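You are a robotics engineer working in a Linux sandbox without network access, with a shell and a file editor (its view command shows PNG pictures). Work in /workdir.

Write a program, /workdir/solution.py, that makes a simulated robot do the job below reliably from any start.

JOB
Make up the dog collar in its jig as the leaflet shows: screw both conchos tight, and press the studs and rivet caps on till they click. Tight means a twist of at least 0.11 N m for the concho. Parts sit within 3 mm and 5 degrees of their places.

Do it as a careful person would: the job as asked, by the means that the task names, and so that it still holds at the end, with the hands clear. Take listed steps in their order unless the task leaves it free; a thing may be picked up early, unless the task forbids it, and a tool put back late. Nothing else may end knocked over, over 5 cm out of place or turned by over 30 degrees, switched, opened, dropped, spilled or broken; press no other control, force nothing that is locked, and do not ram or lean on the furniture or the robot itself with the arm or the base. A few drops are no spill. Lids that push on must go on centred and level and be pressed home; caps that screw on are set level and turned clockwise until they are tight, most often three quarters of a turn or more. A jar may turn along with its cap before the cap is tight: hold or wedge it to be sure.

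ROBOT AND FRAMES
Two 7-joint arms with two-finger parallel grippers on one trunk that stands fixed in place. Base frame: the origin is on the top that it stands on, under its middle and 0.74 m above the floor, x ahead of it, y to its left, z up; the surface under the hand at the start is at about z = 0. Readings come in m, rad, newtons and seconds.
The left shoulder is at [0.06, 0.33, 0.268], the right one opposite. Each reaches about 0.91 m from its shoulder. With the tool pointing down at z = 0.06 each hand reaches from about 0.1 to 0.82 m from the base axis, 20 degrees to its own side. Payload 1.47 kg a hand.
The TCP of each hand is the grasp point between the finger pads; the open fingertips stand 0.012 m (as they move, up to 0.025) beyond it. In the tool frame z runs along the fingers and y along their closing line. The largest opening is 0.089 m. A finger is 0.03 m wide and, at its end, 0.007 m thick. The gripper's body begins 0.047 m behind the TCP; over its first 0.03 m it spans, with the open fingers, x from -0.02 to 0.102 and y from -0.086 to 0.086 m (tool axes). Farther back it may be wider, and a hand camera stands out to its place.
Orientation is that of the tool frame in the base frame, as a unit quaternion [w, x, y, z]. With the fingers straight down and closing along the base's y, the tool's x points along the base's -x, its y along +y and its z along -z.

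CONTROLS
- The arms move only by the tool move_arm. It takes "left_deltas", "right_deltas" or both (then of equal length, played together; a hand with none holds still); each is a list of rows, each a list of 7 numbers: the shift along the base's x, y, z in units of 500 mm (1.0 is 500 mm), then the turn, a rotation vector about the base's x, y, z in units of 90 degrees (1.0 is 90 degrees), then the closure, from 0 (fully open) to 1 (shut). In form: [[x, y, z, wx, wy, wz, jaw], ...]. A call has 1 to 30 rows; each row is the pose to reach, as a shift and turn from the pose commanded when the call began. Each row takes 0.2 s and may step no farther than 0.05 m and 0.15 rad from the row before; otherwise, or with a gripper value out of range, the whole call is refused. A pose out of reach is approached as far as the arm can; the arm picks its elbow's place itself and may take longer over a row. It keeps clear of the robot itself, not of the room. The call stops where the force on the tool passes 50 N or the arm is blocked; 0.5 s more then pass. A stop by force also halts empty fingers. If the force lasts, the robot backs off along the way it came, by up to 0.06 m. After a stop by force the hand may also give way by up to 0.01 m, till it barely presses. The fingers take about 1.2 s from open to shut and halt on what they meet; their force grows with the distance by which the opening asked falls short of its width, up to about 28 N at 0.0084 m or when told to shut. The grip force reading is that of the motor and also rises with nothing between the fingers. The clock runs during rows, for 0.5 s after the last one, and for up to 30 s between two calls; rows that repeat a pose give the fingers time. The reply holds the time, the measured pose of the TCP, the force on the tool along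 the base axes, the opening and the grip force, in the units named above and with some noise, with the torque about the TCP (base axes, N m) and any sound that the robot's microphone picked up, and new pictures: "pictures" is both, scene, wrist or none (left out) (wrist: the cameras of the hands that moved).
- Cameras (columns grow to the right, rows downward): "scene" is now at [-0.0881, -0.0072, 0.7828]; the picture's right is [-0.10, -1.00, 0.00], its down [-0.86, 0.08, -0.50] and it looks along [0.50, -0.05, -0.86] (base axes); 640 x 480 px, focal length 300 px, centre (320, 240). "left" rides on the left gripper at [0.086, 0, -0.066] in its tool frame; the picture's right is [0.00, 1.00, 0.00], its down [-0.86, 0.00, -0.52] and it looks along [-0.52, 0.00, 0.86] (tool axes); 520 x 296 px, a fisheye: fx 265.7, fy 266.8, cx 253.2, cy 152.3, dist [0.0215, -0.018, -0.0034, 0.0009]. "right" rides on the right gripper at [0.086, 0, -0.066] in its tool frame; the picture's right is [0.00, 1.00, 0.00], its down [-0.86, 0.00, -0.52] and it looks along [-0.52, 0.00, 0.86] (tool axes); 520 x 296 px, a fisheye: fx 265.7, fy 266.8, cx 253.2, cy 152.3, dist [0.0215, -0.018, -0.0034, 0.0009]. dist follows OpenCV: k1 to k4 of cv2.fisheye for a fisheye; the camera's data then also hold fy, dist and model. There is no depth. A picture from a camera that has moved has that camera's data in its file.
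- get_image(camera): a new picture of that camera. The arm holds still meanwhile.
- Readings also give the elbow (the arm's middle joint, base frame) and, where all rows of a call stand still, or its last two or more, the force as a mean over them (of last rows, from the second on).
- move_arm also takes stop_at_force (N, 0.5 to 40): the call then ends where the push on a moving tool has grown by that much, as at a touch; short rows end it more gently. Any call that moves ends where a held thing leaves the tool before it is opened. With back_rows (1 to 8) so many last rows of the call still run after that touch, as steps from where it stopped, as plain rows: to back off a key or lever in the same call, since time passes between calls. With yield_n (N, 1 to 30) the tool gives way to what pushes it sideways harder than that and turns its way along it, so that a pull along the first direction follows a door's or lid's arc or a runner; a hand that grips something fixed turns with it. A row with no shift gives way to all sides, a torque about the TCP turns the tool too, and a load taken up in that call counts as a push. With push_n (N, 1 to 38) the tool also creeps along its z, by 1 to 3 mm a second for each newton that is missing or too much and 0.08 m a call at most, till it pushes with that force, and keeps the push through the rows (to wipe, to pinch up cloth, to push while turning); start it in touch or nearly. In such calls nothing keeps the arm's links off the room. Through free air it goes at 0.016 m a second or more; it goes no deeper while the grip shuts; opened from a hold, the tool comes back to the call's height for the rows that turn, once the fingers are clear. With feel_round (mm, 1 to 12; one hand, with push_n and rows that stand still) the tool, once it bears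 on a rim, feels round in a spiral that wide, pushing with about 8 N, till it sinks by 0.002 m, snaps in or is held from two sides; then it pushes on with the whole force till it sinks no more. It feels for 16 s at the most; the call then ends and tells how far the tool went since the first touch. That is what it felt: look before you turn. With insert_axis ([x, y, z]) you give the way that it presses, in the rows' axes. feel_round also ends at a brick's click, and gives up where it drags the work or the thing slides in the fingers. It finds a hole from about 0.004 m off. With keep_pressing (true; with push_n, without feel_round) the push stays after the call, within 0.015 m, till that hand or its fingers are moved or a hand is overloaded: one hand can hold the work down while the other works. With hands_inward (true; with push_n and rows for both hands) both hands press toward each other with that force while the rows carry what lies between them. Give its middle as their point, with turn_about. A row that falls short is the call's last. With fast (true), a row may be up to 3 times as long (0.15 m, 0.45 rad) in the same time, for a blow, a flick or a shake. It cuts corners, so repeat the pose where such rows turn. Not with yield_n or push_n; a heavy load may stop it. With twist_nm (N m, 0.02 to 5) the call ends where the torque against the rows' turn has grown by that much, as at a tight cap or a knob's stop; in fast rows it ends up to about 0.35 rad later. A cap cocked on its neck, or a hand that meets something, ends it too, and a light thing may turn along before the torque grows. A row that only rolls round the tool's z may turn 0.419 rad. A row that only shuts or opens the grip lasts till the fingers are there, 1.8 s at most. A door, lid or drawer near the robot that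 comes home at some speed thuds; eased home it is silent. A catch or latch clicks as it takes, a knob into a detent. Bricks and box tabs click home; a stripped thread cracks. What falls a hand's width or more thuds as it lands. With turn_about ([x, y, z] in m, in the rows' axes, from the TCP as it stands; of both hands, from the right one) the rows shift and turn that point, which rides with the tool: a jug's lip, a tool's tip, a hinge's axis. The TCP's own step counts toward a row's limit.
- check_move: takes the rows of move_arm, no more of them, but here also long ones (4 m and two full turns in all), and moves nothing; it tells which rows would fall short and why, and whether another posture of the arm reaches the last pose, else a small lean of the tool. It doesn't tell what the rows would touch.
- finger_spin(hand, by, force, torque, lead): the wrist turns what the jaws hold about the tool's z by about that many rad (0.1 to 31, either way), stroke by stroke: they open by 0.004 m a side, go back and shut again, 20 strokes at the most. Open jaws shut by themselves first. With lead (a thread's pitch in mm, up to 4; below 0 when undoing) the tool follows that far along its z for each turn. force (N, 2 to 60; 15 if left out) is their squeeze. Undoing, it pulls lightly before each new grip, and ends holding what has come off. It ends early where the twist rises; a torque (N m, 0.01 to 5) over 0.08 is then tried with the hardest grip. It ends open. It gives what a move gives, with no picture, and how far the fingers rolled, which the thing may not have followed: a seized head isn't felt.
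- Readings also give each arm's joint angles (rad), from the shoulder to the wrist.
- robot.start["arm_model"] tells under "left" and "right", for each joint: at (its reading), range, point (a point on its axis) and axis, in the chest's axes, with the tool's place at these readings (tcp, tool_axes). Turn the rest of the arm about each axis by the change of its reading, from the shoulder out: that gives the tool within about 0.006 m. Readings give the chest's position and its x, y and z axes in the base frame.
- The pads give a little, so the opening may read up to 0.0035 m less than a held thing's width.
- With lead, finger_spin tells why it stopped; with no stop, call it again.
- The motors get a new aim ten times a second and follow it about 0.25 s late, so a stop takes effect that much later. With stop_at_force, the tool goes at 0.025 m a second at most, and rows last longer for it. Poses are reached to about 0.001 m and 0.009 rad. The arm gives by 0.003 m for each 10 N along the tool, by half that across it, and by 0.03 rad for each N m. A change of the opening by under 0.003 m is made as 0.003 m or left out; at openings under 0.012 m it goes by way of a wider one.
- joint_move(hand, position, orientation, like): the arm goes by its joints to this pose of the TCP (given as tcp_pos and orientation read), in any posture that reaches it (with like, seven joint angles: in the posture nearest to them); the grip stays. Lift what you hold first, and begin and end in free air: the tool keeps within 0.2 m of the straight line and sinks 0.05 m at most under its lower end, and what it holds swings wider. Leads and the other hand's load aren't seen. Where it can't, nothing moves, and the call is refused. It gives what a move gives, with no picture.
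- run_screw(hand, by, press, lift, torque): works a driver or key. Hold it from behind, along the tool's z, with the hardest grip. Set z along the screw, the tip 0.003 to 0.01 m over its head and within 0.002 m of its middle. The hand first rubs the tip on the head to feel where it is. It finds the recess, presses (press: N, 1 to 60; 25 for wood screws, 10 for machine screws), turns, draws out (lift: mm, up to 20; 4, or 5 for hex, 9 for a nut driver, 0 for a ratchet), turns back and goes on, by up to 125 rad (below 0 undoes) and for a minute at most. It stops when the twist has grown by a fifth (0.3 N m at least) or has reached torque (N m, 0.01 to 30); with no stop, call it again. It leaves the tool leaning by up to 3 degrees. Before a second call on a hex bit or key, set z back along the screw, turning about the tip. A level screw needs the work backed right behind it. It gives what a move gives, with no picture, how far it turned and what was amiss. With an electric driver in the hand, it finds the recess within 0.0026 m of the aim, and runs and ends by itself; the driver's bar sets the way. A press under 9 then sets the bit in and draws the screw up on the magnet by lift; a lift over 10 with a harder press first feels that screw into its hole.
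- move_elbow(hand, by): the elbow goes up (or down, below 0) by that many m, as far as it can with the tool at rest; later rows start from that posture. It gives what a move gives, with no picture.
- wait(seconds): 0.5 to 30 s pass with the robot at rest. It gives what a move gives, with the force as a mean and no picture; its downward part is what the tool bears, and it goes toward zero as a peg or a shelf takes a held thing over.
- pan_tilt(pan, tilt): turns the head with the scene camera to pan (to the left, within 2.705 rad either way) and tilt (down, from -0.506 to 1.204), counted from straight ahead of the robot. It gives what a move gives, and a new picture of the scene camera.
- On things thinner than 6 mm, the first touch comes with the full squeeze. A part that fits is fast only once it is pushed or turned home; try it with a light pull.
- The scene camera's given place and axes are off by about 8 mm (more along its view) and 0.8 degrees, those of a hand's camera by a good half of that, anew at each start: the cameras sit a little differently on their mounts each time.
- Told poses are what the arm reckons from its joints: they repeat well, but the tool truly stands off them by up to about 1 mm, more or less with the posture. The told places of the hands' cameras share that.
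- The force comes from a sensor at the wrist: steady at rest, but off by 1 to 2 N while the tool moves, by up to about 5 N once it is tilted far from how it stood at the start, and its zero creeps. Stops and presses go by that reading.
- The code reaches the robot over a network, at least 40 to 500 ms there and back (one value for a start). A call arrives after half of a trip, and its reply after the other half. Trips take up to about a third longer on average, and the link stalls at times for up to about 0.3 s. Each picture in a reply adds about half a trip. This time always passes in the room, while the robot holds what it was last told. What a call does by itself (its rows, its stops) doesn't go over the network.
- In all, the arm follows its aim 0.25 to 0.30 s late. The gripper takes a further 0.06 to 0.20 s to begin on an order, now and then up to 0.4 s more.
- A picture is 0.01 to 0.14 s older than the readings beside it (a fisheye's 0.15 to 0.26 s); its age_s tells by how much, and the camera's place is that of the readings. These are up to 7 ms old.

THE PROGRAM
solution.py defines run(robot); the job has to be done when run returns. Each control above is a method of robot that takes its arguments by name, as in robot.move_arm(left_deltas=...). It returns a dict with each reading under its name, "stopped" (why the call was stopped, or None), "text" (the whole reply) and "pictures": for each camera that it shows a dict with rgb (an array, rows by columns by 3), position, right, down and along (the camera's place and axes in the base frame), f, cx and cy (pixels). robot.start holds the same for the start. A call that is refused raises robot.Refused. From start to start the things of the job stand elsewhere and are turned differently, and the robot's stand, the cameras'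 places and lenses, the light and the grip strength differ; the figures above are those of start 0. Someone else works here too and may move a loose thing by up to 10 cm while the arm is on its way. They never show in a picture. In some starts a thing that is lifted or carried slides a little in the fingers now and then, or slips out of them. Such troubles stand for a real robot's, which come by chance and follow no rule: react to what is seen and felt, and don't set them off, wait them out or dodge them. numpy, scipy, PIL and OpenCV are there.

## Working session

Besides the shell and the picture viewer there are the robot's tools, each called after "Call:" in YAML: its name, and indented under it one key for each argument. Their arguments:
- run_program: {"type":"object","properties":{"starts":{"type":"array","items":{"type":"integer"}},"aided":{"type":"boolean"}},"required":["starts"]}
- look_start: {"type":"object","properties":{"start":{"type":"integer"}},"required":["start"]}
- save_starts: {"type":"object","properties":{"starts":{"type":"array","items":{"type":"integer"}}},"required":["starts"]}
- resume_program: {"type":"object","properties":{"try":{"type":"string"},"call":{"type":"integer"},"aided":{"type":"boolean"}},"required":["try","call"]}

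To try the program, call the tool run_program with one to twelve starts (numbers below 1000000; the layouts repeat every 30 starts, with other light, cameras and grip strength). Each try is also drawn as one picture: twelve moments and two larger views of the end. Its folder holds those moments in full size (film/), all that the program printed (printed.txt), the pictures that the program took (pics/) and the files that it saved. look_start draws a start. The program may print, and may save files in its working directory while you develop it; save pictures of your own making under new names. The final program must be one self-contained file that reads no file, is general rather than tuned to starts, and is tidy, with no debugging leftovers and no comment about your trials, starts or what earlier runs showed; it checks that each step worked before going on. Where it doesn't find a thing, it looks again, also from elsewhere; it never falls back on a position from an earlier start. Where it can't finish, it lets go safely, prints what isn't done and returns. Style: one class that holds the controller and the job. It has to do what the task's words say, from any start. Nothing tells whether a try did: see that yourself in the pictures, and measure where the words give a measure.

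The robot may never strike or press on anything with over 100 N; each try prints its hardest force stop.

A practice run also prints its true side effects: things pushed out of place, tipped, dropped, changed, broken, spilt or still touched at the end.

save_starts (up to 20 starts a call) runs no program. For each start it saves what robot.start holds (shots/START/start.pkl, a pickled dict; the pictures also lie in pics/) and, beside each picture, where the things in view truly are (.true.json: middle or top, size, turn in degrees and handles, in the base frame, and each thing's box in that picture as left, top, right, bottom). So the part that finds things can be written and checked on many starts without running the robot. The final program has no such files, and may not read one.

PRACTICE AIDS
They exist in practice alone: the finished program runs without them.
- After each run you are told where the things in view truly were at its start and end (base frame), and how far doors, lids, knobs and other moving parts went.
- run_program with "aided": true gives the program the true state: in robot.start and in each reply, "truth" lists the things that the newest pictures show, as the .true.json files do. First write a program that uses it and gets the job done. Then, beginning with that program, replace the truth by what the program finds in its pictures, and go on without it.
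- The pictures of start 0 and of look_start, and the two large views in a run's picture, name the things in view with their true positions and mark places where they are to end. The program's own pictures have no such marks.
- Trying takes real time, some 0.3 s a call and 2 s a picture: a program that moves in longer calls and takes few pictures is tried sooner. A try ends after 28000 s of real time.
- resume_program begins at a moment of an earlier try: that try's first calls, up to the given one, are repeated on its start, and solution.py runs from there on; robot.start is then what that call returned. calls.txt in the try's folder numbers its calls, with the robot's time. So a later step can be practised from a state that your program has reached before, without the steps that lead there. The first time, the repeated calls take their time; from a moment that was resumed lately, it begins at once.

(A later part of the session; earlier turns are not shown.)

Call:
run_program:
  starts: [289,288,282,279]
  aided: true

```text
start 289: the program ran to its end; ended at 715 s after 264 calls; force stops 0; side effects: none; picture: runs/046_start289/film.png
truly, at the start (base frame, m): tan face strap middle [0.363, 0.045, 0.024], turned -90.0 degrees; brass collar plate middle [0.288, 0.12, 0.022], turned -90.0 degrees; red rosette middle [0.288, -0.055, 0.023], turned -90.0 degrees; red rosette middle [0.288, -0.115, 0.023], turned -90.0 degrees; lead ring tab middle [0.361, 0.307, 0.036], turned -90.0 degrees; rivet cap middle [0.428, 0.098, 0.006], turned 127.0 degrees; rivet cap middle [0.414, 0.134, 0.006], turned -1.0 degrees; concho middle [0.288, -0.001, 0.019], turned 90.0 degrees; concho middle [0.338, -0.185, 0.019], turned 7.0 degrees; cone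 stud middle [0.32, 0.312, 0.019], turned -73.0 degrees; cone stud middle [0.288, 0.29, 0.021], turned 90.0 degrees; cone stud middle [0.442, 0.222, 0.007], turned 96.0 degrees; cone stud middle [0.354, -0.296, 0.006], turned 100.0 degrees; cone stud middle [0.388, -0.229, 0.019], turned -14.0 degrees; cone stud middle [0.243, -0.275, 0.019], turned 58.0 degrees; collar leaflet middle [0.57, 0.047, 0.133], turned -89.0 degrees
truly, at the end (base frame, m): tan face strap middle [0.209, 0.057, 0.018], turned -90.0 degrees; brass collar plate middle [0.288, 0.12, 0.022], turned -90.0 degrees; red rosette middle [0.209, 0.153, 0.021], turned -90.0 degrees; red rosette middle [0.209, -0.039, 0.021], turned -90.0 degrees; lead ring tab middle [0.361, 0.307, 0.036], turned -90.0 degrees; rivet cap middle [0.428, 0.098, 0.006], turned 127.0 degrees; rivet cap middle [0.414, 0.134, 0.006], turned -1.0 degrees; concho middle [0.21, 0.153, 0.029], turned -154.0 degrees; concho middle [0.21, -0.039, 0.029], turned -41.0 degrees; cone stud middle [0.32, 0.312, 0.019], turned -73.0 degrees; cone stud middle [0.288, 0.29, 0.021], turned 90.0 degrees; cone stud middle [0.354, -0.296, 0.006], turned 100.0 degrees; cone stud middle [0.388, -0.229, 0.019], turned -14.0 degrees; cone stud middle [0.243, -0.275, 0.019], turned 58.0 degrees; folded orange t-shirt middle [0.114, 0.816, 0.029], turned -89.0 degrees; folded orange t-shirt middle [0.131, 0.821, 0.009], turned -91.0 degrees
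Setback: the part slipped out of the fingers.
Setback: the concho is not where it was expected.
Not done: plate, tab, stud on post 1, stud on post 2, stud on post 4, cap on post 5, cap on post 6, stud on post 7, stud on post 9, stud on post 10.

start 288: the program ran to its end; ended at 660 s after 231 calls; force stops 0; side effects: none; picture: runs/046_start288/film.png
truly, at the start (base frame, m): tan face strap middle [0.363, -0.055, 0.024], turned -90.0 degrees; brass collar plate middle [0.288, 0.02, 0.022], turned -90.0 degrees; red rosette middle [0.288, -0.155, 0.023], turned -90.0 degrees; red rosette middle [0.288, -0.215, 0.023], turned -90.0 degrees; lead ring tab middle [0.361, 0.207, 0.036], turned -90.0 degrees; rivet cap middle [0.439, 0.156, 0.006], turned 66.0 degrees; rivet cap middle [0.326, -0.101, 0.018], turned -84.0 degrees; concho middle [0.418, -0.132, 0.007], turned -46.0 degrees; concho middle [0.332, -0.317, 0.019], turned -166.0 degrees; cone stud middle [0.32, 0.239, 0.019], turned -18.0 degrees; cone stud middle [0.413, 0.084, 0.009], turned -8.0 degrees; cone stud middle [0.315, -0.045, 0.019], turned 160.0 degrees; cone stud middle [0.288, -0.27, 0.021], turned 90.0 degrees; cone stud middle [0.259, -0.279, 0.019], turned -15.0 degrees; cone stud middle [0.412, -0.272, 0.007], turned 142.0 degrees; collar leaflet middle [0.556, -0.001, 0.133], turned -90.0 degrees
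truly, at the end (base frame, m): tan face strap middle [0.21, -0.042, 0.018], turned -90.0 degrees; brass collar plate middle [0.288, 0.02, 0.022], turned -90.0 degrees; red rosette middle [0.21, 0.053, 0.021], turned -91.0 degrees; red rosette middle [0.21, -0.139, 0.021], turned -89.0 degrees; lead ring tab middle [0.361, 0.207, 0.036], turned -90.0 degrees; rivet cap middle [0.326, -0.101, 0.018], turned -84.0 degrees; concho middle [0.21, 0.054, 0.029], turned -141.0 degrees; concho middle [0.21, -0.138, 0.029], turned -175.0 degrees; cone stud middle [0.32, 0.239, 0.019], turned -18.0 degrees; cone stud middle [0.413, 0.084, 0.009], turned -8.0 degrees; cone stud middle [0.315, -0.045, 0.019], turned 160.0 degrees; cone stud middle [0.311, -0.211, 0.021], turned 120.0 degrees; cone stud middle [0.259, -0.279, 0.019], turned -15.0 degrees; cone stud middle [0.412, -0.272, 0.007], turned 142.0 degrees; folded orange t-shirt middle [0.113, 0.716, 0.029], turned -89.0 degrees; folded orange t-shirt middle [0.13, 0.721, 0.009], turned -91.0 degrees
Not done: plate, tab, stud on post 1, stud on post 2, stud on post 4, cap on post 5, cap on post 6, stud on post 7, stud on post 9, stud on post 10.

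start 282: the program ran to its end; ended at 806 s after 255 calls; force stops 0; side effects: none; picture: runs/046_start282/film.png
truly, at the start (base frame, m): tan face strap middle [0.413, -0.105, 0.024], turned -90.0 degrees; brass collar plate middle [0.338, -0.03, 0.022], turned -90.0 degrees; red rosette middle [0.338, -0.205, 0.023], turned -90.0 degrees; red rosette middle [0.338, -0.265, 0.023], turned -90.0 degrees; lead ring tab middle [0.411, 0.157, 0.036], turned -90.0 degrees; rivet cap middle [0.507, 0.126, 0.006], turned 58.0 degrees; rivet cap middle [0.454, 0.024, 0.006], turned -91.0 degrees; concho middle [0.467, -0.159, 0.007], turned 118.0 degrees; concho middle [0.299, -0.451, 0.007], turned -112.0 degrees; cone stud middle [0.319, 0.222, 0.019], turned -15.0 degrees; cone stud middle [0.43, 0.116, 0.019], turned 7.0 degrees; cone stud middle [0.467, -0.049, 0.007], turned 156.0 degrees; cone stud middle [0.359, -0.419, 0.019], turned 85.0 degrees; cone stud middle [0.401, -0.404, 0.019], turned -113.0 degrees; cone stud middle [0.375, -0.328, 0.019], turned 61.0 degrees; collar leaflet middle [0.621, -0.159, 0.133], turned -96.0 degrees
truly, at the end (base frame, m): tan face strap middle [0.259, -0.092, 0.018], turned -90.0 degrees; brass collar plate middle [0.338, -0.03, 0.022], turned -90.0 degrees; red rosette middle [0.259, 0.004, 0.021], turned -92.0 degrees; red rosette middle [0.26, -0.188, 0.021], turned -92.0 degrees; lead ring tab middle [0.411, 0.157, 0.036], turned -90.0 degrees; rivet cap middle [0.454, 0.024, 0.006], turned -91.0 degrees; concho middle [0.26, 0.004, 0.029], turned 18.0 degrees; concho middle [0.26, -0.188, 0.029], turned -170.0 degrees; cone stud middle [0.467, -0.049, 0.007], turned 156.0 degrees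; cone stud middle [0.377, -0.329, 0.019], turned -29.0 degrees; folded orange t-shirt middle [0.163, 0.666, 0.029], turned -89.0 degrees; folded orange t-shirt middle [0.18, 0.671, 0.009], turned -91.0 degrees
Not done: plate, tab, stud on post 1, stud on post 2, stud on post 4, cap on post 5, cap on post 6, stud on post 7, stud on post 9, stud on post 10.

start 279: the program ran to its end; ended at 715 s after 230 calls; force stops 0; side effects: none; picture: runs/046_start279/film.png
truly, at the start (base frame, m): tan face strap middle [0.363, -0.005, 0.024], turned -90.0 degrees; brass collar plate middle [0.288, 0.07, 0.022], turned -90.0 degrees; red rosette middle [0.288, -0.105, 0.023], turned -90.0 degrees; red rosette middle [0.288, -0.165, 0.023], turned -90.0 degrees; lead ring tab middle [0.361, 0.257, 0.036], turned -90.0 degrees; rivet cap middle [0.413, -0.03, 0.006], turned 15.0 degrees; rivet cap middle [0.421, 0.082, 0.006], turned -172.0 degrees; concho middle [0.314, 0.0, 0.019], turned 5.0 degrees; concho middle [0.411, -0.233, 0.007], turned -83.0 degrees; cone stud middle [0.331, 0.312, 0.019], turned -64.0 degrees; cone stud middle [0.294, 0.253, 0.019], turned 39.0 degrees; cone stud middle [0.451, 0.252, 0.007], turned 144.0 degrees; cone stud middle [0.261, -0.314, 0.019], turned -85.0 degrees; cone stud middle [0.319, -0.234, 0.019], turned 77.0 degrees; cone stud middle [0.298, -0.306, 0.019], turned 160.0 degrees; collar leaflet middle [0.559, -0.005, 0.133], turned -90.0 degrees
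truly, at the end (base frame, m): tan face strap middle [0.209, 0.007, 0.018], turned -90.0 degrees; brass collar plate middle [0.288, 0.07, 0.022], turned -90.0 degrees; red rosette middle [0.209, 0.103, 0.021], turned -90.0 degrees; red rosette middle [0.209, -0.09, 0.021], turned -90.0 degrees; lead ring tab middle [0.361, 0.257, 0.036], turned -90.0 degrees; rivet cap middle [0.413, -0.03, 0.006], turned 15.0 degrees; rivet cap middle [0.421, 0.082, 0.006], turned -172.0 degrees; concho middle [0.21, 0.103, 0.029], turned 13.0 degrees; concho middle [0.21, -0.089, 0.029], turned 0.0 degrees; cone stud middle [0.331, 0.312, 0.019], turned -64.0 degrees; cone stud middle [0.294, 0.253, 0.019], turned 39.0 degrees; cone stud middle [0.451, 0.252, 0.007], turned 144.0 degrees; cone stud middle [0.261, -0.314, 0.019], turned -85.0 degrees; cone stud middle [0.298, -0.306, 0.019], turned 160.0 degrees; folded orange t-shirt middle [0.113, 0.766, 0.029], turned -89.0 degrees; folded orange t-shirt middle [0.13, 0.771, 0.009], turned -91.0 degrees
Not done: plate, tab, stud on post 1, stud on post 2, stud on post 4, cap on post 5, cap on post 6, stud on post 7, stud on post 9, stud on post 10.
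```

```bash
cd /workdir; cp dev/v3_core.txt solution.py; for d in runs/046*; do echo $d; grep -E "SKEW|SWIVEL|SETBACK|GAVE|  F |for 35.5|END|Error|REFUSED" $d/log.txt | cut -c1-200; done
```

```text
runs/046_start279
 closed 73 right aim [ 287.7 -105.    43.1] at [ 287.9 -104.9   42.8] x [0.71, -0.71, 0.0] width 36.1 for 35.5
 SKEW rosette -7.4 gap [4.7 4.7] TRUE  [209. 104.  21.] tilt 0 yaw -90.0 err [-0.4 -0.1  1.6]
 closed 91 right aim [209.3 103.1  42.6] at [209.1 103.4  42.7] x [-0.07, 1.0, 0.0] width 36.1 for 35.5
  F [0.1, -0.1, 0.1] T [0.02, 0.03, 0.02]
 SWIVEL rosette turn -7.9 q 1.00 board 0.0 TRUE  [209. 104.  21.] tilt 0 yaw -97.0 err [ 0.3 -1.   2. ]
 closed 105 right aim [209.  103.3  42.6] at [209.4 103.2  42.6] x [0.06, 1.0, 0.0] width 36.1 for 35.5
 SWIVEL rosette turn 0.0 q 1.01 board -0.0 TRUE  [210. 103.  21.] tilt 0 yaw -90.0 err [-0.7 -0.1  2. ]
 closed 151 right aim [ 287.7 -164.8   43.1] at [ 287.8 -165.    43.4] x [0.71, -0.71, 0.0] width 36.1 for 35.5
 SKEW rosette 6.2 gap [4.9 4.9] TRUE  [210. -89.  21.] tilt 0 yaw -91.0 err [-0.7 -0.2  1.6]
 closed 172 right aim [209.2 -88.7  42.6] at [209.4 -88.7  42.5] x [-0.05, -1.0, 0.0] width 36.1 for 35.5
  F [-0.3, -0.1, 0.5] T [0.01, 0.02, 0.0]
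 SWIVEL rosette turn 5.7 q 0.98 board -0.1 TRUE  [209. -89.  21.] tilt 0 yaw -84.0 err [-0.1  0.1  2. ]
 closed 186 right aim [209.2 -89.5  42.6] at [209.2 -89.7  42.8] x [-0.05, 1.0, 0.0] width 36.1 for 35.5
 SWIVEL rosette turn -0.1 q 1.02 board 0.0 TRUE  [209. -89.  21.] tilt 0 yaw -90.0 err [0.3 0.1 2. ]
END 230 714.8 106.216206582
runs/046_start282
 closed 73 right aim [ 337.8 -205.    43.1] at [ 337.9 -205.1   43.2] x [-0.0, -1.0, 0.0] width 36.0 for 35.5
 SKEW rosette -7.4 gap [4.7 4.7] TRUE  [260.   3.  21.] tilt 0 yaw -90.0 err [-0.8  0.5  1.8]
 closed 91 right aim [259.5   3.5  42.6] at [259.7   3.6  43.1] x [0.06, -1.0, 0.0] width 36.0 for 35.5
  F [-0.2, 0.3, -0.2] T [-0.05, -0.02, 0.01]
 SWIVEL rosette turn -7.1 q 1.02 board -0.1 TRUE  [260.   3.  21.] tilt 0 yaw -97.0 err [-0.4  0.3  2. ]
 closed 105 right aim [259.2   3.2  42.6] at [258.9   3.6  43. ] x [0.06, 1.0, 0.0] width 36.0 for 35.5
 SWIVEL rosette turn -1.7 q 1.00 board -0.1 TRUE  [259.   4.  21.] tilt 0 yaw -91.0 err [ 0.5 -0.7  2. ]
 closed 155 left aim [ 337.5 -264.9   43.1] at [ 337.1 -264.7   42.8] x [0.71, 0.71, 0.0] width 36.0 for 35.5
 SKEW rosette -6.8 gap [4.8 4.8] TRUE  [ 260. -189.   21.] tilt 0 yaw -90.0 err [-0.3 -0.5  1.3]
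 closed 173 left aim [ 259.5 -188.7   42.6] at [ 259.9 -188.7   42.6] x [0.06, -1.0, 0.0] width 36.0 for 35.5
  F [0.5, -0.2, 0.5] T [0.01, 0.1, 0.01]
 SWIVEL rosette turn -6.4 q 0.98 board -0.1 TRUE  [ 261. -189.   21.] tilt 0 yaw -97.0 err [-1.5  0.7  2. ]
 closed 187 left aim [ 260.1 -189.4   42.6] at [ 260.2 -189.3   43.3] x [0.06, 1.0, 0.0] width 36.0 for 35.5
 SWIVEL rosette turn -0.6 q 1.06 board 0.1 TRUE  [ 260. -190.   21.] tilt 0 yaw -90.0 err [-0.5  1.5  2. ]
END 255 805.4 122.840837314
runs/046_start288
 closed 73 right aim [ 288.  -154.9   43.1] at [ 288.  -154.7   42.8] x [0.71, -0.71, 0.0] width 36.0 for 35.5
 SKEW rosette -7.4 gap [4.7 4.7] TRUE  [209.  53.  21.] tilt 0 yaw -89.0 err [ 0.2 -0.   1.8]
 closed 91 right aim [209.9  52.9  42.6] at [210.1  52.7  42.4] x [0.07, -1.0, 0.0] width 36.0 for 35.5
  F [-0.1, -0.5, -0.3] T [0.08, -0.02, 0.0]
 SWIVEL rosette turn -6.2 q 0.96 board 0.0 TRUE  [210.  53.  21.] tilt 0 yaw -97.0 err [ 0.2 -0.1  2. ]
 closed 105 right aim [210.3  52.6  42.6] at [210.3  52.6  42.7] x [0.05, 1.0, 0.0] width 36.0 for 35.5
 SWIVEL rosette turn -1.4 q 1.00 board 0.1 TRUE  [210.  53.  21.] tilt 0 yaw -91.0 err [-0.1 -0.4  2. ]
 closed 156 left aim [ 288.3 -214.9   43.1] at [ 288.4 -215.2   43.4] x [0.71, 0.71, 0.0] width 36.0 for 35.5
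 SKEW rosette 7.4 gap [4.7 4.7] TRUE  [ 210. -140.   21.] tilt 0 yaw -90.0 err [0.2 0.4 1.2]
 closed 174 left aim [ 210.6 -138.8   42.6] at [ 210.2 -138.3   43. ] x [-0.06, -1.0, 0.0] width 36.0 for 35.5
  F [0.3, 0.2, -0.2] T [-0.03, 0.01, 0.0]
 SWIVEL rosette turn 6.4 q 1.09 board 0.1 TRUE  [ 211. -140.   21.] tilt 0 yaw -83.0 err [-0.7  1.4  2. ]
 closed 188 left aim [ 210.4 -139.8   42.6] at [ 210.4 -139.5   42.8] x [0.06, -1.0, 0.0] width 36.0 for 35.5
 SWIVEL rosette turn 1.1 q 1.00 board 0.1 TRUE  [ 210. -140.   21.] tilt 0 yaw -89.0 err [0.5 1.2 2. ]
END 231 659.6 126.9247073
runs/046_start289
 closed 73 right aim [288.2 -55.2  43.1] at [288.1 -55.1  42.9] x [1.0, 0.0, 0.0] width 36.0 for 35.5
 SKEW rosette -7.4 gap [4.7 4.7] TRUE  [209. 153.  21.] tilt 0 yaw -90.0 err [ 0.  -0.3  1.5]
 closed 91 right aim [210.  152.7  42.6] at [209.6 152.9  42.3] x [-0.07, 1.0, 0.0] width 36.0 for 35.5
  F [-0.3, -0.2, 0.3] T [0.04, -0.04, 0.01]
 SWIVEL rosette turn -7.2 q 1.00 board 0.1 TRUE  [210. 153.  21.] tilt 0 yaw -97.0 err [-0.3 -0.3  2. ]
 closed 105 right aim [209.3 152.6  42.6] at [209.5 152.6  42.2] x [0.06, 1.0, 0.0] width 36.0 for 35.5
 SWIVEL rosette turn -0.1 q 1.01 board -0.0 TRUE  [209. 153.  21.] tilt 0 yaw -90.0 err [ 0.7 -0.1  2. ]
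 closed 151 right aim [ 288.  -115.1   43.1] at [ 288.1 -115.5   43.5] x [0.71, -0.71, 0.0] width 36.0 for 35.5
 SKEW rosette 6.0 gap [4.9 4.9] TRUE  [210. -39.  21.] tilt 0 yaw -90.0 err [-0.2  0.2  1.6]
 closed 178 right aim [209.6 -38.5  42.6] at [209.5 -38.7  42.4] x [-0.05, -1.0, 0.0] width 36.0 for 35.5
  F [-0.1, -0.4, 0.2] T [0.07, 0.0, 0.01]
 SWIVEL rosette turn 6.5 q 1.04 board 0.1 TRUE  [209. -39.  21.] tilt 0 yaw -84.0 err [ 0.7 -0.   2. ]
 closed 192 right aim [209.6 -39.4  42.6] at [209.7 -39.4  42.7] x [-0.06, 1.0, 0.0] width 36.0 for 35.5
 SWIVEL rosette turn -0.2 q 1.05 board 0.0 TRUE  [210. -39.  21.] tilt 0 yaw -90.0 err [-0.2 -0.1  2. ]
!! SETBACK 216 fasten put_on travel swing command the part slipped out of the fingers
!! SETBACK 229 fasten fetch examine examine the concho is not where it was expected
END 264 715.3 99.520105194
```

```bash
cd /workdir; cp dev/core.py solution.py; cp dev/core.py dev/v4_core.txt; python3 -m pyflakes solution.py 2>&1 | head; python3 -c "import ast;ast.parse(open('solution.py').read())"; head -19 solution.py; grep -n "open(\|pickle\|truth" solution.py
```

```text
python3.13: No module named pyflakes
"""Makes up the dog collar in its jig. Lengths are in millimetres, angles in radians."""
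from itertools import compress
from types import SimpleNamespace

import cv2
import numpy as np
from scipy.sparse.csgraph import dijkstra
from scipy.spatial.transform import Rotation

# The robot

HANDS = ('left', 'right')
UP = np.array([0.0, 0.0, 1.0])
FULL_OPENING = 89.0
JOINT_COMPLIANCE = 1.2e-6
TOOL_COMPLIANCE = 0.22
TIME_ALLOWED = 6000
# The fingers are set this far over a grip, where they clear the tallest thing on the bench.
HOVER = 50 * UP
```

Call:
run_program:
  starts: [290,291,292,293,294,295,296,297,298,299,300,301]

```text
start 290: the program ran to its end; ended at 1679 s after 753 calls; force stops 0; side effects: none; picture: runs/047_start290/film.png
truly, at the start (base frame, m): tan face strap middle [0.363, -0.055, 0.024], turned -90.0 degrees; brass collar plate middle [0.288, 0.02, 0.022], turned -90.0 degrees; red rosette middle [0.288, -0.155, 0.023], turned -90.0 degrees; red rosette middle [0.288, -0.215, 0.023], turned -90.0 degrees; lead ring tab middle [0.361, 0.207, 0.036], turned -90.0 degrees; rivet cap middle [0.266, 0.118, 0.018], turned -178.0 degrees; rivet cap middle [0.268, 0.174, 0.018], turned 129.0 degrees; concho middle [0.288, -0.101, 0.019], turned 90.0 degrees; concho middle [0.384, -0.314, 0.019], turned -18.0 degrees; cone stud middle [0.327, 0.272, 0.019], turned 171.0 degrees; cone stud middle [0.316, 0.082, 0.019], turned 138.0 degrees; cone stud middle [0.414, 0.011, 0.007], turned -65.0 degrees; cone stud middle [0.306, -0.262, 0.019], turned -63.0 degrees; cone stud middle [0.386, -0.366, 0.019], turned 21.0 degrees; cone stud middle [0.296, -0.36, 0.019], turned -81.0 degrees; collar leaflet middle [0.553, -0.135, 0.133], turned -85.0 degrees
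truly, at the end (base frame, m): tan face strap middle [0.21, -0.042, 0.018], turned -90.0 degrees; brass collar plate middle [0.209, -0.043, 0.021], turned -90.0 degrees; red rosette middle [0.209, 0.052, 0.021], turned -90.0 degrees; red rosette middle [0.21, -0.139, 0.021], turned -90.0 degrees; lead ring tab middle [0.21, 0.133, 0.034], turned -90.0 degrees; rivet cap middle [0.21, -0.019, 0.028], turned -161.0 degrees; rivet cap middle [0.21, -0.067, 0.028], turned 20.0 degrees; concho middle [0.21, 0.053, 0.029], turned 88.0 degrees; concho middle [0.21, -0.139, 0.029], turned -55.0 degrees; cone stud middle [0.21, -0.101, 0.029], turned -138.0 degrees; cone stud middle [0.21, -0.209, 0.029], turned 170.0 degrees; folded orange t-shirt middle [0.114, 0.716, 0.029], turned -89.0 degrees; folded orange t-shirt middle [0.131, 0.721, 0.009], turned -91.0 degrees; orange t-shirt middle [0.537, 0.753, 0.048], its own corners (two of the hem, then the upper outer ends) [[0.443, 0.745, 0.007], [0.547, 0.771, 0.006], [0.456, 0.627, 0.016], [0.468, 0.812, 0.005]], the middle of its top edge [0.646, 0.721, 0.008], 12% lying open; washing box middle [0.545, 0.73, 0.043], turned -90.0 degrees
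Setback: the part slipped out of the fingers.
Setback: the cap is not where it was expected.
Setback: no hand can get there.
Setback: the part slipped out of the fingers.
The collar is made up.

start 291: the program ran to its end; ended at 1509 s after 656 calls; force stops 0; side effects: none; picture: runs/047_start291/film.png
truly, at the start (base frame, m): tan face strap middle [0.363, -0.105, 0.024], turned -90.0 degrees; brass collar plate middle [0.288, -0.03, 0.022], turned -90.0 degrees; red rosette middle [0.288, -0.205, 0.023], turned -90.0 degrees; red rosette middle [0.288, -0.265, 0.023], turned -90.0 degrees; lead ring tab middle [0.361, 0.157, 0.036], turned -90.0 degrees; rivet cap middle [0.307, 0.071, 0.018], turned 81.0 degrees; rivet cap middle [0.413, -0.176, 0.006], turned -94.0 degrees; concho middle [0.408, -0.257, 0.013], turned 90.0 degrees; concho middle [0.37, -0.404, 0.019], turned -34.0 degrees; cone stud middle [0.349, 0.245, 0.007], turned 133.0 degrees; cone stud middle [0.421, -0.116, 0.007], turned -48.0 degrees; cone stud middle [0.302, -0.088, 0.019], turned -102.0 degrees; cone stud middle [0.414, -0.411, 0.007], turned -46.0 degrees; cone stud middle [0.328, -0.381, 0.019], turned -68.0 degrees; cone stud middle [0.341, -0.338, 0.019], turned -99.0 degrees; clamp bolt middle [0.205, -0.674, 0.03], turned -36.0 degrees
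truly, at the end (base frame, m): tan face strap middle [0.208, -0.094, 0.018], turned -90.0 degrees; brass collar plate middle [0.209, -0.094, 0.021], turned -90.0 degrees; red rosette middle [0.209, 0.003, 0.021], turned -89.0 degrees; red rosette middle [0.21, -0.189, 0.021], turned -91.0 degrees; lead ring tab middle [0.209, 0.083, 0.034], turned -91.0 degrees; rivet cap middle [0.209, -0.069, 0.028], turned 96.0 degrees; rivet cap middle [0.209, -0.117, 0.028], turned 8.0 degrees; concho middle [0.209, -0.189, 0.029], turned -31.0 degrees; concho middle [0.209, 0.003, 0.029], turned 12.0 degrees; cone stud middle [0.209, -0.035, 0.029], turned 169.0 degrees; cone stud middle [0.209, -0.259, 0.029], turned 26.0 degrees; cone stud middle [0.209, -0.151, 0.029], turned 8.0 degrees; folded orange t-shirt middle [0.114, 0.666, 0.029], turned -89.0 degrees; folded orange t-shirt middle [0.131, 0.671, 0.009], turned -91.0 degrees; orange t-shirt middle [0.537, 0.703, 0.048], its own corners (two of the hem, then the upper outer ends) [[0.443, 0.695, 0.007], [0.547, 0.721, 0.006], [0.456, 0.577, 0.016], [0.468, 0.762, 0.005]], the middle of its top edge [0.646, 0.671, 0.008], 12% lying open; washing box middle [0.545, 0.68, 0.043], turned -90.0 degrees
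The collar is made up.

start 292: the program ran to its end; ended at 1724 s after 755 calls; force stops 0; side effects: none; picture: runs/047_start292/film.png
truly, at the start (base frame, m): tan face strap middle [0.363, -0.105, 0.024], turned -90.0 degrees; brass collar plate middle [0.288, -0.03, 0.022], turned -90.0 degrees; red rosette middle [0.288, -0.205, 0.023], turned -90.0 degrees; red rosette middle [0.288, -0.265, 0.023], turned -90.0 degrees; lead ring tab middle [0.361, 0.157, 0.036], turned -90.0 degrees; rivet cap middle [0.322, 0.016, 0.018], turned -43.0 degrees; rivet cap middle [0.415, -0.079, 0.006], turned 7.0 degrees; concho middle [0.411, -0.233, 0.007], turned 37.0 degrees; concho middle [0.368, -0.452, 0.007], turned -168.0 degrees; cone stud middle [0.352, 0.208, 0.019], turned 51.0 degrees; cone stud middle [0.434, 0.115, 0.007], turned 69.0 degrees; cone stud middle [0.409, -0.008, 0.007], turned 139.0 degrees; cone stud middle [0.29, -0.41, 0.019], turned -13.0 degrees; cone stud middle [0.29, -0.494, 0.007], turned -116.0 degrees; cone stud middle [0.389, -0.37, 0.019], turned 17.0 degrees; collar leaflet middle [0.561, 0.005, 0.133], turned -96.0 degrees
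truly, at the end (base frame, m): tan face strap middle [0.209, -0.093, 0.018], turned -90.0 degrees; brass collar plate middle [0.209, -0.093, 0.021], turned -90.0 degrees; red rosette middle [0.209, 0.003, 0.021], turned -90.0 degrees; red rosette middle [0.209, -0.189, 0.021], turned -90.0 degrees; lead ring tab middle [0.21, 0.082, 0.034], turned -90.0 degrees; rivet cap middle [0.209, -0.069, 0.028], turned 37.0 degrees; rivet cap middle [0.209, -0.117, 0.028], turned 102.0 degrees; concho middle [0.209, 0.003, 0.029], turned 125.0 degrees; concho middle [0.209, -0.189, 0.029], turned -178.0 degrees; cone stud middle [0.209, -0.035, 0.029], turned 29.0 degrees; cone stud middle [0.209, -0.259, 0.029], turned -12.0 degrees; cone stud middle [0.209, -0.151, 0.029], turned -156.0 degrees; folded orange t-shirt middle [0.114, 0.666, 0.029], turned -89.0 degrees; folded orange t-shirt middle [0.131, 0.671, 0.009], turned -91.0 degrees; orange t-shirt middle [0.537, 0.703, 0.048], its own corners (two of the hem, then the upper outer ends) [[0.443, 0.695, 0.007], [0.547, 0.721, 0.006], [0.456, 0.577, 0.016], [0.468, 0.762, 0.005]], the middle of its top edge [0.646, 0.671, 0.008], 12% lying open; washing box middle [0.545, 0.68, 0.043], turned -90.0 degrees
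Setback: the stud has been moved.
Setback: the stud is not where it was expected.
The collar is made up.

start 293: the program ran to its end; ended at 1731 s after 705 calls; force stops 0; side effects: none; picture: runs/047_start293/film.png
truly, at the start (base frame, m): tan face strap middle [0.363, -0.055, 0.024], turned -90.0 degrees; brass collar plate middle [0.288, 0.02, 0.022], turned -90.0 degrees; red rosette middle [0.288, -0.155, 0.023], turned -90.0 degrees; red rosette middle [0.288, -0.215, 0.023], turned -90.0 degrees; lead ring tab middle [0.361, 0.207, 0.036], turned -90.0 degrees; rivet cap middle [0.314, 0.095, 0.018], turned 117.0 degrees; rivet cap middle [0.443, -0.221, 0.006], turned -146.0 degrees; concho middle [0.425, -0.014, 0.007], turned -97.0 degrees; concho middle [0.309, -0.346, 0.019], turned -152.0 degrees; cone stud middle [0.268, 0.281, 0.007], turned 38.0 degrees; cone stud middle [0.315, 0.189, 0.019], turned 51.0 degrees; cone stud middle [0.325, -0.002, 0.019], turned 55.0 degrees; cone stud middle [0.393, -0.35, 0.019], turned -133.0 degrees; cone stud middle [0.386, -0.385, 0.019], turned -135.0 degrees; cone stud middle [0.307, -0.392, 0.006], turned -71.0 degrees; collar leaflet middle [0.565, -0.012, 0.133], turned -89.0 degrees
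truly, at the end (base frame, m): tan face strap middle [0.211, -0.041, 0.018], turned -90.0 degrees; brass collar plate middle [0.21, -0.043, 0.021], turned -89.0 degrees; red rosette middle [0.211, 0.054, 0.021], turned -90.0 degrees; red rosette middle [0.211, -0.138, 0.021], turned -91.0 degrees; lead ring tab middle [0.211, 0.133, 0.034], turned -90.0 degrees; rivet cap middle [0.21, -0.018, 0.028], turned 69.0 degrees; rivet cap middle [0.21, -0.066, 0.028], turned -142.0 degrees; concho middle [0.21, 0.054, 0.029], turned 150.0 degrees; concho middle [0.211, -0.138, 0.029], turned 27.0 degrees; cone stud middle [0.21, 0.016, 0.029], turned 10.0 degrees; cone stud middle [0.21, 0.092, 0.029], turned 128.0 degrees; cone stud middle [0.21, 0.124, 0.033], turned 25.0 degrees; cone stud middle [0.21, -0.1, 0.029], turned 126.0 degrees; cone stud middle [0.211, -0.208, 0.029], turned 75.0 degrees; folded orange t-shirt middle [0.113, 0.716, 0.029], turned -89.0 degrees; folded orange t-shirt middle [0.13, 0.721, 0.009], turned -91.0 degrees
Setback: no hand can get there.
Setback: the fingers did not close on the part as planned.
Setback: no hand can get there.
The collar is made up.

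start 294: the program ran to its end; ended at 1556 s after 688 calls; force stops 0; side effects: none; picture: runs/047_start294/film.png
truly, at the start (base frame, m): tan face strap middle [0.413, -0.005, 0.024], turned -90.0 degrees; brass collar plate middle [0.338, 0.07, 0.022], turned -90.0 degrees; red rosette middle [0.338, -0.105, 0.023], turned -90.0 degrees; red rosette middle [0.338, -0.165, 0.023], turned -90.0 degrees; lead ring tab middle [0.411, 0.257, 0.036], turned -90.0 degrees; rivet cap middle [0.484, -0.076, 0.006], turned -143.0 degrees; rivet cap middle [0.372, 0.011, 0.018], turned 152.0 degrees; concho middle [0.484, 0.051, 0.007], turned 172.0 degrees; concho middle [0.318, -0.27, 0.019], turned -66.0 degrees; cone stud middle [0.375, 0.3, 0.019], turned 39.0 degrees; cone stud middle [0.476, 0.132, 0.007], turned 116.0 degrees; cone stud middle [0.498, 0.177, 0.007], turned -21.0 degrees; cone stud middle [0.322, -0.332, 0.019], turned -145.0 degrees; cone stud middle [0.434, -0.306, 0.019], turned -44.0 degrees; cone stud middle [0.291, -0.324, 0.019], turned 9.0 degrees; cream sewing spool middle [0.37, -0.43, 0.022], turned -90.0 degrees
truly, at the end (base frame, m): tan face strap middle [0.26, 0.006, 0.018], turned -90.0 degrees; brass collar plate middle [0.26, 0.006, 0.021], turned -90.0 degrees; red rosette middle [0.26, 0.102, 0.021], turned -91.0 degrees; red rosette middle [0.26, -0.089, 0.021], turned -89.0 degrees; lead ring tab middle [0.26, 0.182, 0.034], turned -90.0 degrees; rivet cap middle [0.26, -0.017, 0.028], turned -174.0 degrees; rivet cap middle [0.26, 0.031, 0.028], turned 93.0 degrees; concho middle [0.26, 0.103, 0.029], turned 173.0 degrees; concho middle [0.26, -0.089, 0.029], turned -1.0 degrees; cone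 stud middle [0.26, 0.173, 0.033], turned -4.0 degrees; cone stud middle [0.26, 0.141, 0.029], turned 23.0 degrees; cone stud middle [0.26, 0.065, 0.029], turned 35.0 degrees; cone stud middle [0.26, -0.159, 0.029], turned 53.0 degrees; cone stud middle [0.26, -0.051, 0.029], turned -160.0 degrees; folded orange t-shirt middle [0.163, 0.766, 0.029], turned -89.0 degrees; folded orange t-shirt middle [0.18, 0.771, 0.009], turned -91.0 degrees
Setback: the part slipped out of the fingers.
Setback: the part slipped out of the fingers.
The collar is made up.

start 295: the program ran to its end; ended at 1435 s after 662 calls; force stops 0; side effects: none; picture: runs/047_start295/film.png
truly, at the start (base frame, m): tan face strap middle [0.363, -0.055, 0.024], turned -90.0 degrees; brass collar plate middle [0.288, 0.02, 0.022], turned -90.0 degrees; red rosette middle [0.288, -0.155, 0.023], turned -90.0 degrees; red rosette middle [0.288, -0.215, 0.023], turned -90.0 degrees; lead ring tab middle [0.361, 0.207, 0.036], turned -90.0 degrees; rivet cap middle [0.408, 0.028, 0.006], turned 63.0 degrees; rivet cap middle [0.424, 0.198, 0.006], turned 52.0 degrees; concho middle [0.421, -0.051, 0.007], turned 154.0 degrees; concho middle [0.363, -0.329, 0.019], turned 1.0 degrees; cone stud middle [0.286, 0.288, 0.007], turned -111.0 degrees; cone stud middle [0.419, 0.162, 0.007], turned -159.0 degrees; cone stud middle [0.415, 0.067, 0.007], turned 31.0 degrees; cone stud middle [0.284, -0.301, 0.019], turned -111.0 degrees; cone stud middle [0.371, -0.276, 0.019], turned 43.0 degrees; cone stud middle [0.234, -0.382, 0.019], turned -156.0 degrees; collar leaflet middle [0.577, -0.132, 0.133], turned -88.0 degrees
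truly, at the end (base frame, m): tan face strap middle [0.21, -0.043, 0.018], turned -90.0 degrees; brass collar plate middle [0.21, -0.043, 0.021], turned -90.0 degrees; red rosette middle [0.21, 0.053, 0.021], turned -90.0 degrees; red rosette middle [0.211, -0.139, 0.021], turned -89.0 degrees; lead ring tab middle [0.21, 0.133, 0.034], turned -90.0 degrees; rivet cap middle [0.21, -0.019, 0.028], turned 150.0 degrees; rivet cap middle [0.21, -0.067, 0.028], turned -19.0 degrees; concho middle [0.21, 0.053, 0.029], turned 62.0 degrees; concho middle [0.21, -0.139, 0.029], turned 177.0 degrees; cone stud middle [0.21, -0.101, 0.029], turned -137.0 degrees; cone stud middle [0.21, -0.177, 0.029], turned -133.0 degrees; cone stud middle [0.21, -0.209, 0.029], turned -103.0 degrees; folded orange t-shirt middle [0.113, 0.716, 0.029], turned -89.0 degrees; folded orange t-shirt middle [0.13, 0.721, 0.009], turned -91.0 degrees; orange t-shirt middle [0.536, 0.753, 0.048], its own corners (two of the hem, then the upper outer ends) [[0.443, 0.745, 0.007], [0.547, 0.771, 0.006], [0.456, 0.627, 0.016], [0.468, 0.812, 0.005]], the middle of its top edge [0.646, 0.721, 0.008], 12% lying open; washing box middle [0.545, 0.73, 0.043], turned -90.0 degrees
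The collar is made up.

start 296: the program ran to its end; ended at 1446 s after 660 calls; force stops 0; side effects: none; picture: runs/047_start296/film.png
truly, at the start (base frame, m): tan face strap middle [0.363, -0.055, 0.024], turned -90.0 degrees; brass collar plate middle [0.288, 0.02, 0.022], turned -90.0 degrees; red rosette middle [0.288, -0.155, 0.023], turned -90.0 degrees; red rosette middle [0.288, -0.215, 0.023], turned -90.0 degrees; lead ring tab middle [0.361, 0.207, 0.036], turned -90.0 degrees; rivet cap middle [0.285, 0.158, 0.018], turned 38.0 degrees; rivet cap middle [0.309, -0.1, 0.018], turned 52.0 degrees; concho middle [0.419, -0.001, 0.007], turned -78.0 degrees; concho middle [0.293, -0.355, 0.019], turned -157.0 degrees; cone stud middle [0.349, 0.286, 0.007], turned 108.0 degrees; cone stud middle [0.323, 0.178, 0.019], turned -126.0 degrees; cone stud middle [0.439, 0.054, 0.007], turned -112.0 degrees; cone stud middle [0.365, -0.396, 0.007], turned -98.0 degrees; cone stud middle [0.243, -0.404, 0.007], turned 114.0 degrees; cone stud middle [0.305, -0.304, 0.019], turned -55.0 degrees; collar leaflet middle [0.559, 0.003, 0.133], turned -93.0 degrees
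truly, at the end (base frame, m): tan face strap middle [0.209, -0.042, 0.018], turned -90.0 degrees; brass collar plate middle [0.209, -0.043, 0.021], turned -90.0 degrees; red rosette middle [0.209, 0.054, 0.021], turned -90.0 degrees; red rosette middle [0.21, -0.138, 0.021], turned -89.0 degrees; lead ring tab middle [0.209, 0.133, 0.034], turned -90.0 degrees; rivet cap middle [0.21, -0.067, 0.028], turned 9.0 degrees; rivet cap middle [0.21, -0.019, 0.028], turned 43.0 degrees; concho middle [0.21, 0.053, 0.029], turned -174.0 degrees; concho middle [0.21, -0.139, 0.029], turned 173.0 degrees; cone stud middle [0.21, 0.015, 0.029], turned 74.0 degrees; cone stud middle [0.21, 0.123, 0.033], turned 48.0 degrees; cone stud middle [0.21, 0.091, 0.029], turned 135.0 degrees; cone stud middle [0.21, -0.209, 0.029], turned 129.0 degrees; cone stud middle [0.21, -0.101, 0.029], turned -138.0 degrees; folded orange t-shirt middle [0.114, 0.716, 0.029], turned -89.0 degrees; folded orange t-shirt middle [0.131, 0.721, 0.009], turned -91.0 degrees
The collar is made up.

start 297: the program ran to its end; ended at 1814 s after 734 calls; force stops 0; side effects: none; picture: runs/047_start297/film.png
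truly, at the start (base frame, m): tan face strap middle [0.413, -0.005, 0.024], turned -90.0 degrees; brass collar plate middle [0.338, 0.07, 0.022], turned -90.0 degrees; red rosette middle [0.338, -0.105, 0.023], turned -90.0 degrees; red rosette middle [0.338, -0.165, 0.023], turned -90.0 degrees; lead ring tab middle [0.411, 0.257, 0.036], turned -90.0 degrees; rivet cap middle [0.489, 0.054, 0.006], turned -1.0 degrees; rivet cap middle [0.481, 0.114, 0.006], turned -111.0 degrees; concho middle [0.489, -0.085, 0.007], turned -78.0 degrees; concho middle [0.267, -0.372, 0.007], turned -112.0 degrees; cone stud middle [0.315, 0.343, 0.007], turned 116.0 degrees; cone stud middle [0.459, 0.155, 0.007], turned -61.0 degrees; cone stud middle [0.502, 0.252, 0.007], turned -133.0 degrees; cone stud middle [0.377, -0.35, 0.009], turned -117.0 degrees; cone stud middle [0.418, -0.317, 0.019], turned 113.0 degrees; cone stud middle [0.343, -0.221, 0.019], turned 126.0 degrees; collar board middle [0.33, -0.005, 0.013], turned -90.0 degrees
truly, at the end (base frame, m): tan face strap middle [0.26, 0.008, 0.018], turned -90.0 degrees; brass collar plate middle [0.259, 0.006, 0.021], turned -90.0 degrees; red rosette middle [0.26, 0.103, 0.021], turned -94.0 degrees; red rosette middle [0.26, -0.089, 0.021], turned -88.0 degrees; lead ring tab middle [0.259, 0.182, 0.034], turned -89.0 degrees; rivet cap middle [0.26, 0.031, 0.028], turned -87.0 degrees; rivet cap middle [0.26, -0.017, 0.028], turned -102.0 degrees; concho middle [0.26, 0.103, 0.029], turned -159.0 degrees; concho middle [0.26, -0.089, 0.029], turned 0.0 degrees; cone stud middle [0.26, 0.065, 0.029], turned -47.0 degrees; cone stud middle [0.26, -0.051, 0.029], turned 50.0 degrees; cone stud middle [0.26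, -0.159, 0.029], turned -170.0 degrees; folded orange t-shirt middle [0.164, 0.766, 0.029], turned -89.0 degrees; folded orange t-shirt middle [0.181, 0.771, 0.009], turned -91.0 degrees
Setback: the part slipped out of the fingers.
Setback: the concho is not where it was expected.
The collar is made up.

start 298: the program ran to its end; ended at 1643 s after 727 calls; force stops 0; side effects: none; picture: runs/047_start298/film.png
truly, at the start (base frame, m): tan face strap middle [0.413, -0.105, 0.024], turned -90.0 degrees; brass collar plate middle [0.338, -0.03, 0.022], turned -90.0 degrees; red rosette middle [0.338, -0.205, 0.023], turned -90.0 degrees; red rosette middle [0.338, -0.265, 0.023], turned -90.0 degrees; lead ring tab middle [0.411, 0.157, 0.036], turned -90.0 degrees; rivet cap middle [0.464, -0.042, 0.006], turned -95.0 degrees; rivet cap middle [0.472, -0.26, 0.006], turned -164.0 degrees; concho middle [0.493, -0.212, 0.007], turned 177.0 degrees; concho middle [0.405, -0.47, 0.007], turned 157.0 degrees; cone stud middle [0.315, 0.245, 0.007], turned 48.0 degrees; cone stud middle [0.466, 0.087, 0.007], turned -178.0 degrees; cone stud middle [0.336, 0.133, 0.019], turned -13.0 degrees; cone stud middle [0.411, -0.36, 0.019], turned 103.0 degrees; cone stud middle [0.34, -0.392, 0.019], turned -90.0 degrees; cone stud middle [0.298, -0.453, 0.007], turned 94.0 degrees; collar leaflet middle [0.612, -0.111, 0.133], turned -88.0 degrees
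truly, at the end (base frame, m): tan face strap middle [0.26, -0.092, 0.018], turned -90.0 degrees; brass collar plate middle [0.259, -0.092, 0.021], turned -90.0 degrees; red rosette middle [0.26, 0.004, 0.021], turned -90.0 degrees; red rosette middle [0.26, -0.188, 0.021], turned -90.0 degrees; lead ring tab middle [0.259, 0.083, 0.034], turned -90.0 degrees; rivet cap middle [0.26, -0.069, 0.028], turned 170.0 degrees; rivet cap middle [0.26, -0.117, 0.028], turned -158.0 degrees; concho middle [0.26, 0.003, 0.029], turned 143.0 degrees; concho middle [0.26, -0.189, 0.029], turned 120.0 degrees; cone stud middle [0.26, 0.041, 0.029], turned 86.0 degrees; cone stud middle [0.26, -0.035, 0.029], turned 31.0 degrees; cone stud middle [0.26, 0.073, 0.033], turned 167.0 degrees; cone stud middle [0.26, -0.151, 0.029], turned -7.0 degrees; cone stud middle [0.26, -0.259, 0.029], turned -79.0 degrees; folded orange t-shirt middle [0.163, 0.666, 0.029], turned -89.0 degrees; folded orange t-shirt middle [0.18, 0.671, 0.009], turned -91.0 degrees
Setback: the stud has been moved.
Setback: the stud is not where it was expected.
The collar is made up.

start 299: the program ran to its end; ended at 2673 s after 1079 calls; force stops 0; side effects: none; picture: runs/047_start299/film.png
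truly, at the start (base frame, m): tan face strap middle [0.413, -0.005, 0.024], turned -90.0 degrees; brass collar plate middle [0.338, 0.07, 0.022], turned -90.0 degrees; red rosette middle [0.338, -0.105, 0.023], turned -90.0 degrees; red rosette middle [0.338, -0.165, 0.023], turned -90.0 degrees; lead ring tab middle [0.411, 0.257, 0.036], turned -90.0 degrees; rivet cap middle [0.371, 0.236, 0.018], turned 126.0 degrees; rivet cap middle [0.481, 0.128, 0.006], turned 111.0 degrees; concho middle [0.461, -0.094, 0.012], turned -7.0 degrees; concho middle [0.375, -0.369, 0.007], turned 124.0 degrees; cone stud middle [0.331, 0.323, 0.019], turned 142.0 degrees; cone stud middle [0.352, 0.191, 0.019], turned -77.0 degrees; cone stud middle [0.504, -0.044, 0.007], turned -37.0 degrees; cone stud middle [0.336, -0.351, 0.006], turned -76.0 degrees; cone stud middle [0.423, -0.348, 0.006], turned 108.0 degrees; cone stud middle [0.391, -0.346, 0.007], turned -164.0 degrees; collar leaflet middle [0.618, 0.049, 0.133], turned -90.0 degrees
truly, at the end (base frame, m): tan face strap middle [0.259, 0.007, 0.018], turned -90.0 degrees; brass collar plate middle [0.259, 0.006, 0.021], turned -90.0 degrees; red rosette middle [0.26, 0.103, 0.021], turned -59.0 degrees; red rosette middle [0.26, -0.089, 0.021], turned 60.0 degrees; lead ring tab middle [0.26, 0.182, 0.034], turned -91.0 degrees; rivet cap middle [0.26, 0.031, 0.028], turned 31.0 degrees; rivet cap middle [0.26, -0.017, 0.028], turned 123.0 degrees; concho middle [0.26, 0.103, 0.029], turned -83.0 degrees; concho middle [0.26, -0.089, 0.029], turned -129.0 degrees; cone stud middle [0.26, -0.159, 0.029], turned 132.0 degrees; cone stud middle [0.26, 0.141, 0.029], turned 115.0 degrees; cone stud middle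 [0.26, 0.065, 0.029], turned 139.0 degrees; cone stud middle [0.26, -0.051, 0.029], turned -96.0 degrees; folded orange t-shirt middle [0.163, 0.766, 0.029], turned -89.0 degrees; folded orange t-shirt middle [0.18, 0.771, 0.009], turned -91.0 degrees
Setback: the part slipped out of the fingers.
Setback: the rosette is not to be seen.
Setback: the part slipped out of the fingers.
Setback: no hand can get there.
Setback: no hand can get there.
Setback: no hand can get there.
Setback: the fingers did not close on the part as planned.
Setback: the part slipped out of the fingers.
Setback: the fingers did not close on the part as planned.
The collar is made up.

start 300: the program ran to its end; ended at 1603 s after 673 calls; force stops 0; side effects: none; picture: runs/047_start300/film.png
truly, at the start (base frame, m): tan face strap middle [0.363, -0.055, 0.024], turned -90.0 degrees; brass collar plate middle [0.288, 0.02, 0.022], turned -90.0 degrees; red rosette middle [0.288, -0.155, 0.023], turned -90.0 degrees; red rosette middle [0.288, -0.215, 0.023], turned -90.0 degrees; lead ring tab middle [0.361, 0.207, 0.036], turned -90.0 degrees; rivet cap middle [0.412, -0.116, 0.006], turned 85.0 degrees; rivet cap middle [0.32, 0.012, 0.018], turned 167.0 degrees; concho middle [0.412, 0.069, 0.007], turned -167.0 degrees; concho middle [0.393, -0.396, 0.013], turned 108.0 degrees; cone stud middle [0.365, 0.292, 0.006], turned 19.0 degrees; cone stud middle [0.321, 0.04, 0.019], turned -9.0 degrees; cone stud middle [0.317, 0.109, 0.019], turned 178.0 degrees; cone stud middle [0.408, -0.35, 0.007], turned 123.0 degrees; cone stud middle [0.391, -0.294, 0.019], turned 97.0 degrees; cone stud middle [0.325, -0.267, 0.019], turned -73.0 degrees; collar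 leaflet middle [0.565, 0.056, 0.133], turned -89.0 degrees
truly, at the end (base frame, m): tan face strap middle [0.21, -0.042, 0.018], turned -90.0 degrees; brass collar plate middle [0.209, -0.043, 0.021], turned -90.0 degrees; red rosette middle [0.21, 0.053, 0.021], turned -90.0 degrees; red rosette middle [0.21, -0.139, 0.021], turned -90.0 degrees; lead ring tab middle [0.21, 0.134, 0.034], turned -89.0 degrees; rivet cap middle [0.21, -0.066, 0.028], turned 0.0 degrees; rivet cap middle [0.21, -0.018, 0.028], turned 90.0 degrees; concho middle [0.21, 0.054, 0.029], turned 101.0 degrees; concho middle [0.21, -0.138, 0.029], turned -14.0 degrees; cone stud middle [0.21, 0.016, 0.029], turned 122.0 degrees; cone stud middle [0.21, -0.208, 0.029], turned -33.0 degrees; cone stud middle [0.21, -0.1, 0.029], turned 170.0 degrees; folded orange t-shirt middle [0.113, 0.716, 0.029], turned -89.0 degrees; folded orange t-shirt middle [0.13, 0.721, 0.009], turned -91.0 degrees; orange t-shirt middle [0.536, 0.753, 0.048], its own corners (two of the hem, then the upper outer ends) [[0.443, 0.745, 0.007], [0.547, 0.771, 0.006], [0.456, 0.627, 0.016], [0.468, 0.812, 0.005]], the middle of its top edge [0.646, 0.721, 0.008], 12% lying open; washing box middle [0.545, 0.73, 0.043], turned -90.0 degrees
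The collar is made up.

start 301: the program ran to its end; ended at 1520 s after 620 calls; force stops 0; side effects: none; picture: runs/047_start301/film.png
truly, at the start (base frame, m): tan face strap middle [0.363, -0.055, 0.024], turned -90.0 degrees; brass collar plate middle [0.288, 0.02, 0.022], turned -90.0 degrees; red rosette middle [0.288, -0.155, 0.023], turned -90.0 degrees; red rosette middle [0.288, -0.215, 0.023], turned -90.0 degrees; lead ring tab middle [0.361, 0.207, 0.036], turned -90.0 degrees; rivet cap middle [0.441, 0.093, 0.006], turned -99.0 degrees; rivet cap middle [0.305, 0.113, 0.018], turned 4.0 degrees; concho middle [0.425, -0.187, 0.007], turned 152.0 degrees; concho middle [0.266, -0.314, 0.019], turned -10.0 degrees; cone stud middle [0.375, 0.254, 0.019], turned -11.0 degrees; cone stud middle [0.428, -0.049, 0.007], turned -93.0 degrees; cone stud middle [0.433, -0.137, 0.007], turned 134.0 degrees; cone stud middle [0.258, -0.257, 0.019], turned -89.0 degrees; cone stud middle [0.279, -0.377, 0.019], turned 65.0 degrees; cone stud middle [0.22, -0.375, 0.019], turned -162.0 degrees; collar leaflet middle [0.583, -0.07, 0.133], turned -92.0 degrees
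truly, at the end (base frame, m): tan face strap middle [0.211, -0.044, 0.018], turned -90.0 degrees; brass collar plate middle [0.211, -0.043, 0.021], turned -90.0 degrees; red rosette middle [0.21, 0.053, 0.021], turned -92.0 degrees; red rosette middle [0.21, -0.138, 0.021], turned -90.0 degrees; lead ring tab middle [0.211, 0.133, 0.034], turned -90.0 degrees; rivet cap middle [0.21, -0.067, 0.028], turned -118.0 degrees; rivet cap middle [0.21, -0.019, 0.028], turned 14.0 degrees; concho middle [0.21, 0.053, 0.029], turned 66.0 degrees; concho middle [0.21, -0.139, 0.029], turned 5.0 degrees; cone stud middle [0.21, 0.015, 0.029], turned 106.0 degrees; cone stud middle [0.21, -0.101, 0.029], turned -36.0 degrees; cone stud middle [0.21, -0.209, 0.029], turned 21.0 degrees; folded orange t-shirt middle [0.113, 0.716, 0.029], turned -89.0 degrees; folded orange t-shirt middle [0.13, 0.721, 0.009], turned -91.0 degrees; orange t-shirt middle [0.536, 0.753, 0.048], its own corners (two of the hem, then the upper outer ends) [[0.443, 0.745, 0.007], [0.547, 0.771, 0.006], [0.456, 0.627, 0.016], [0.468, 0.812, 0.005]], the middle of its top edge [0.646, 0.721, 0.008], 12% lying open; washing box middle [0.545, 0.73, 0.043], turned -90.0 degrees
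The collar is made up.
```

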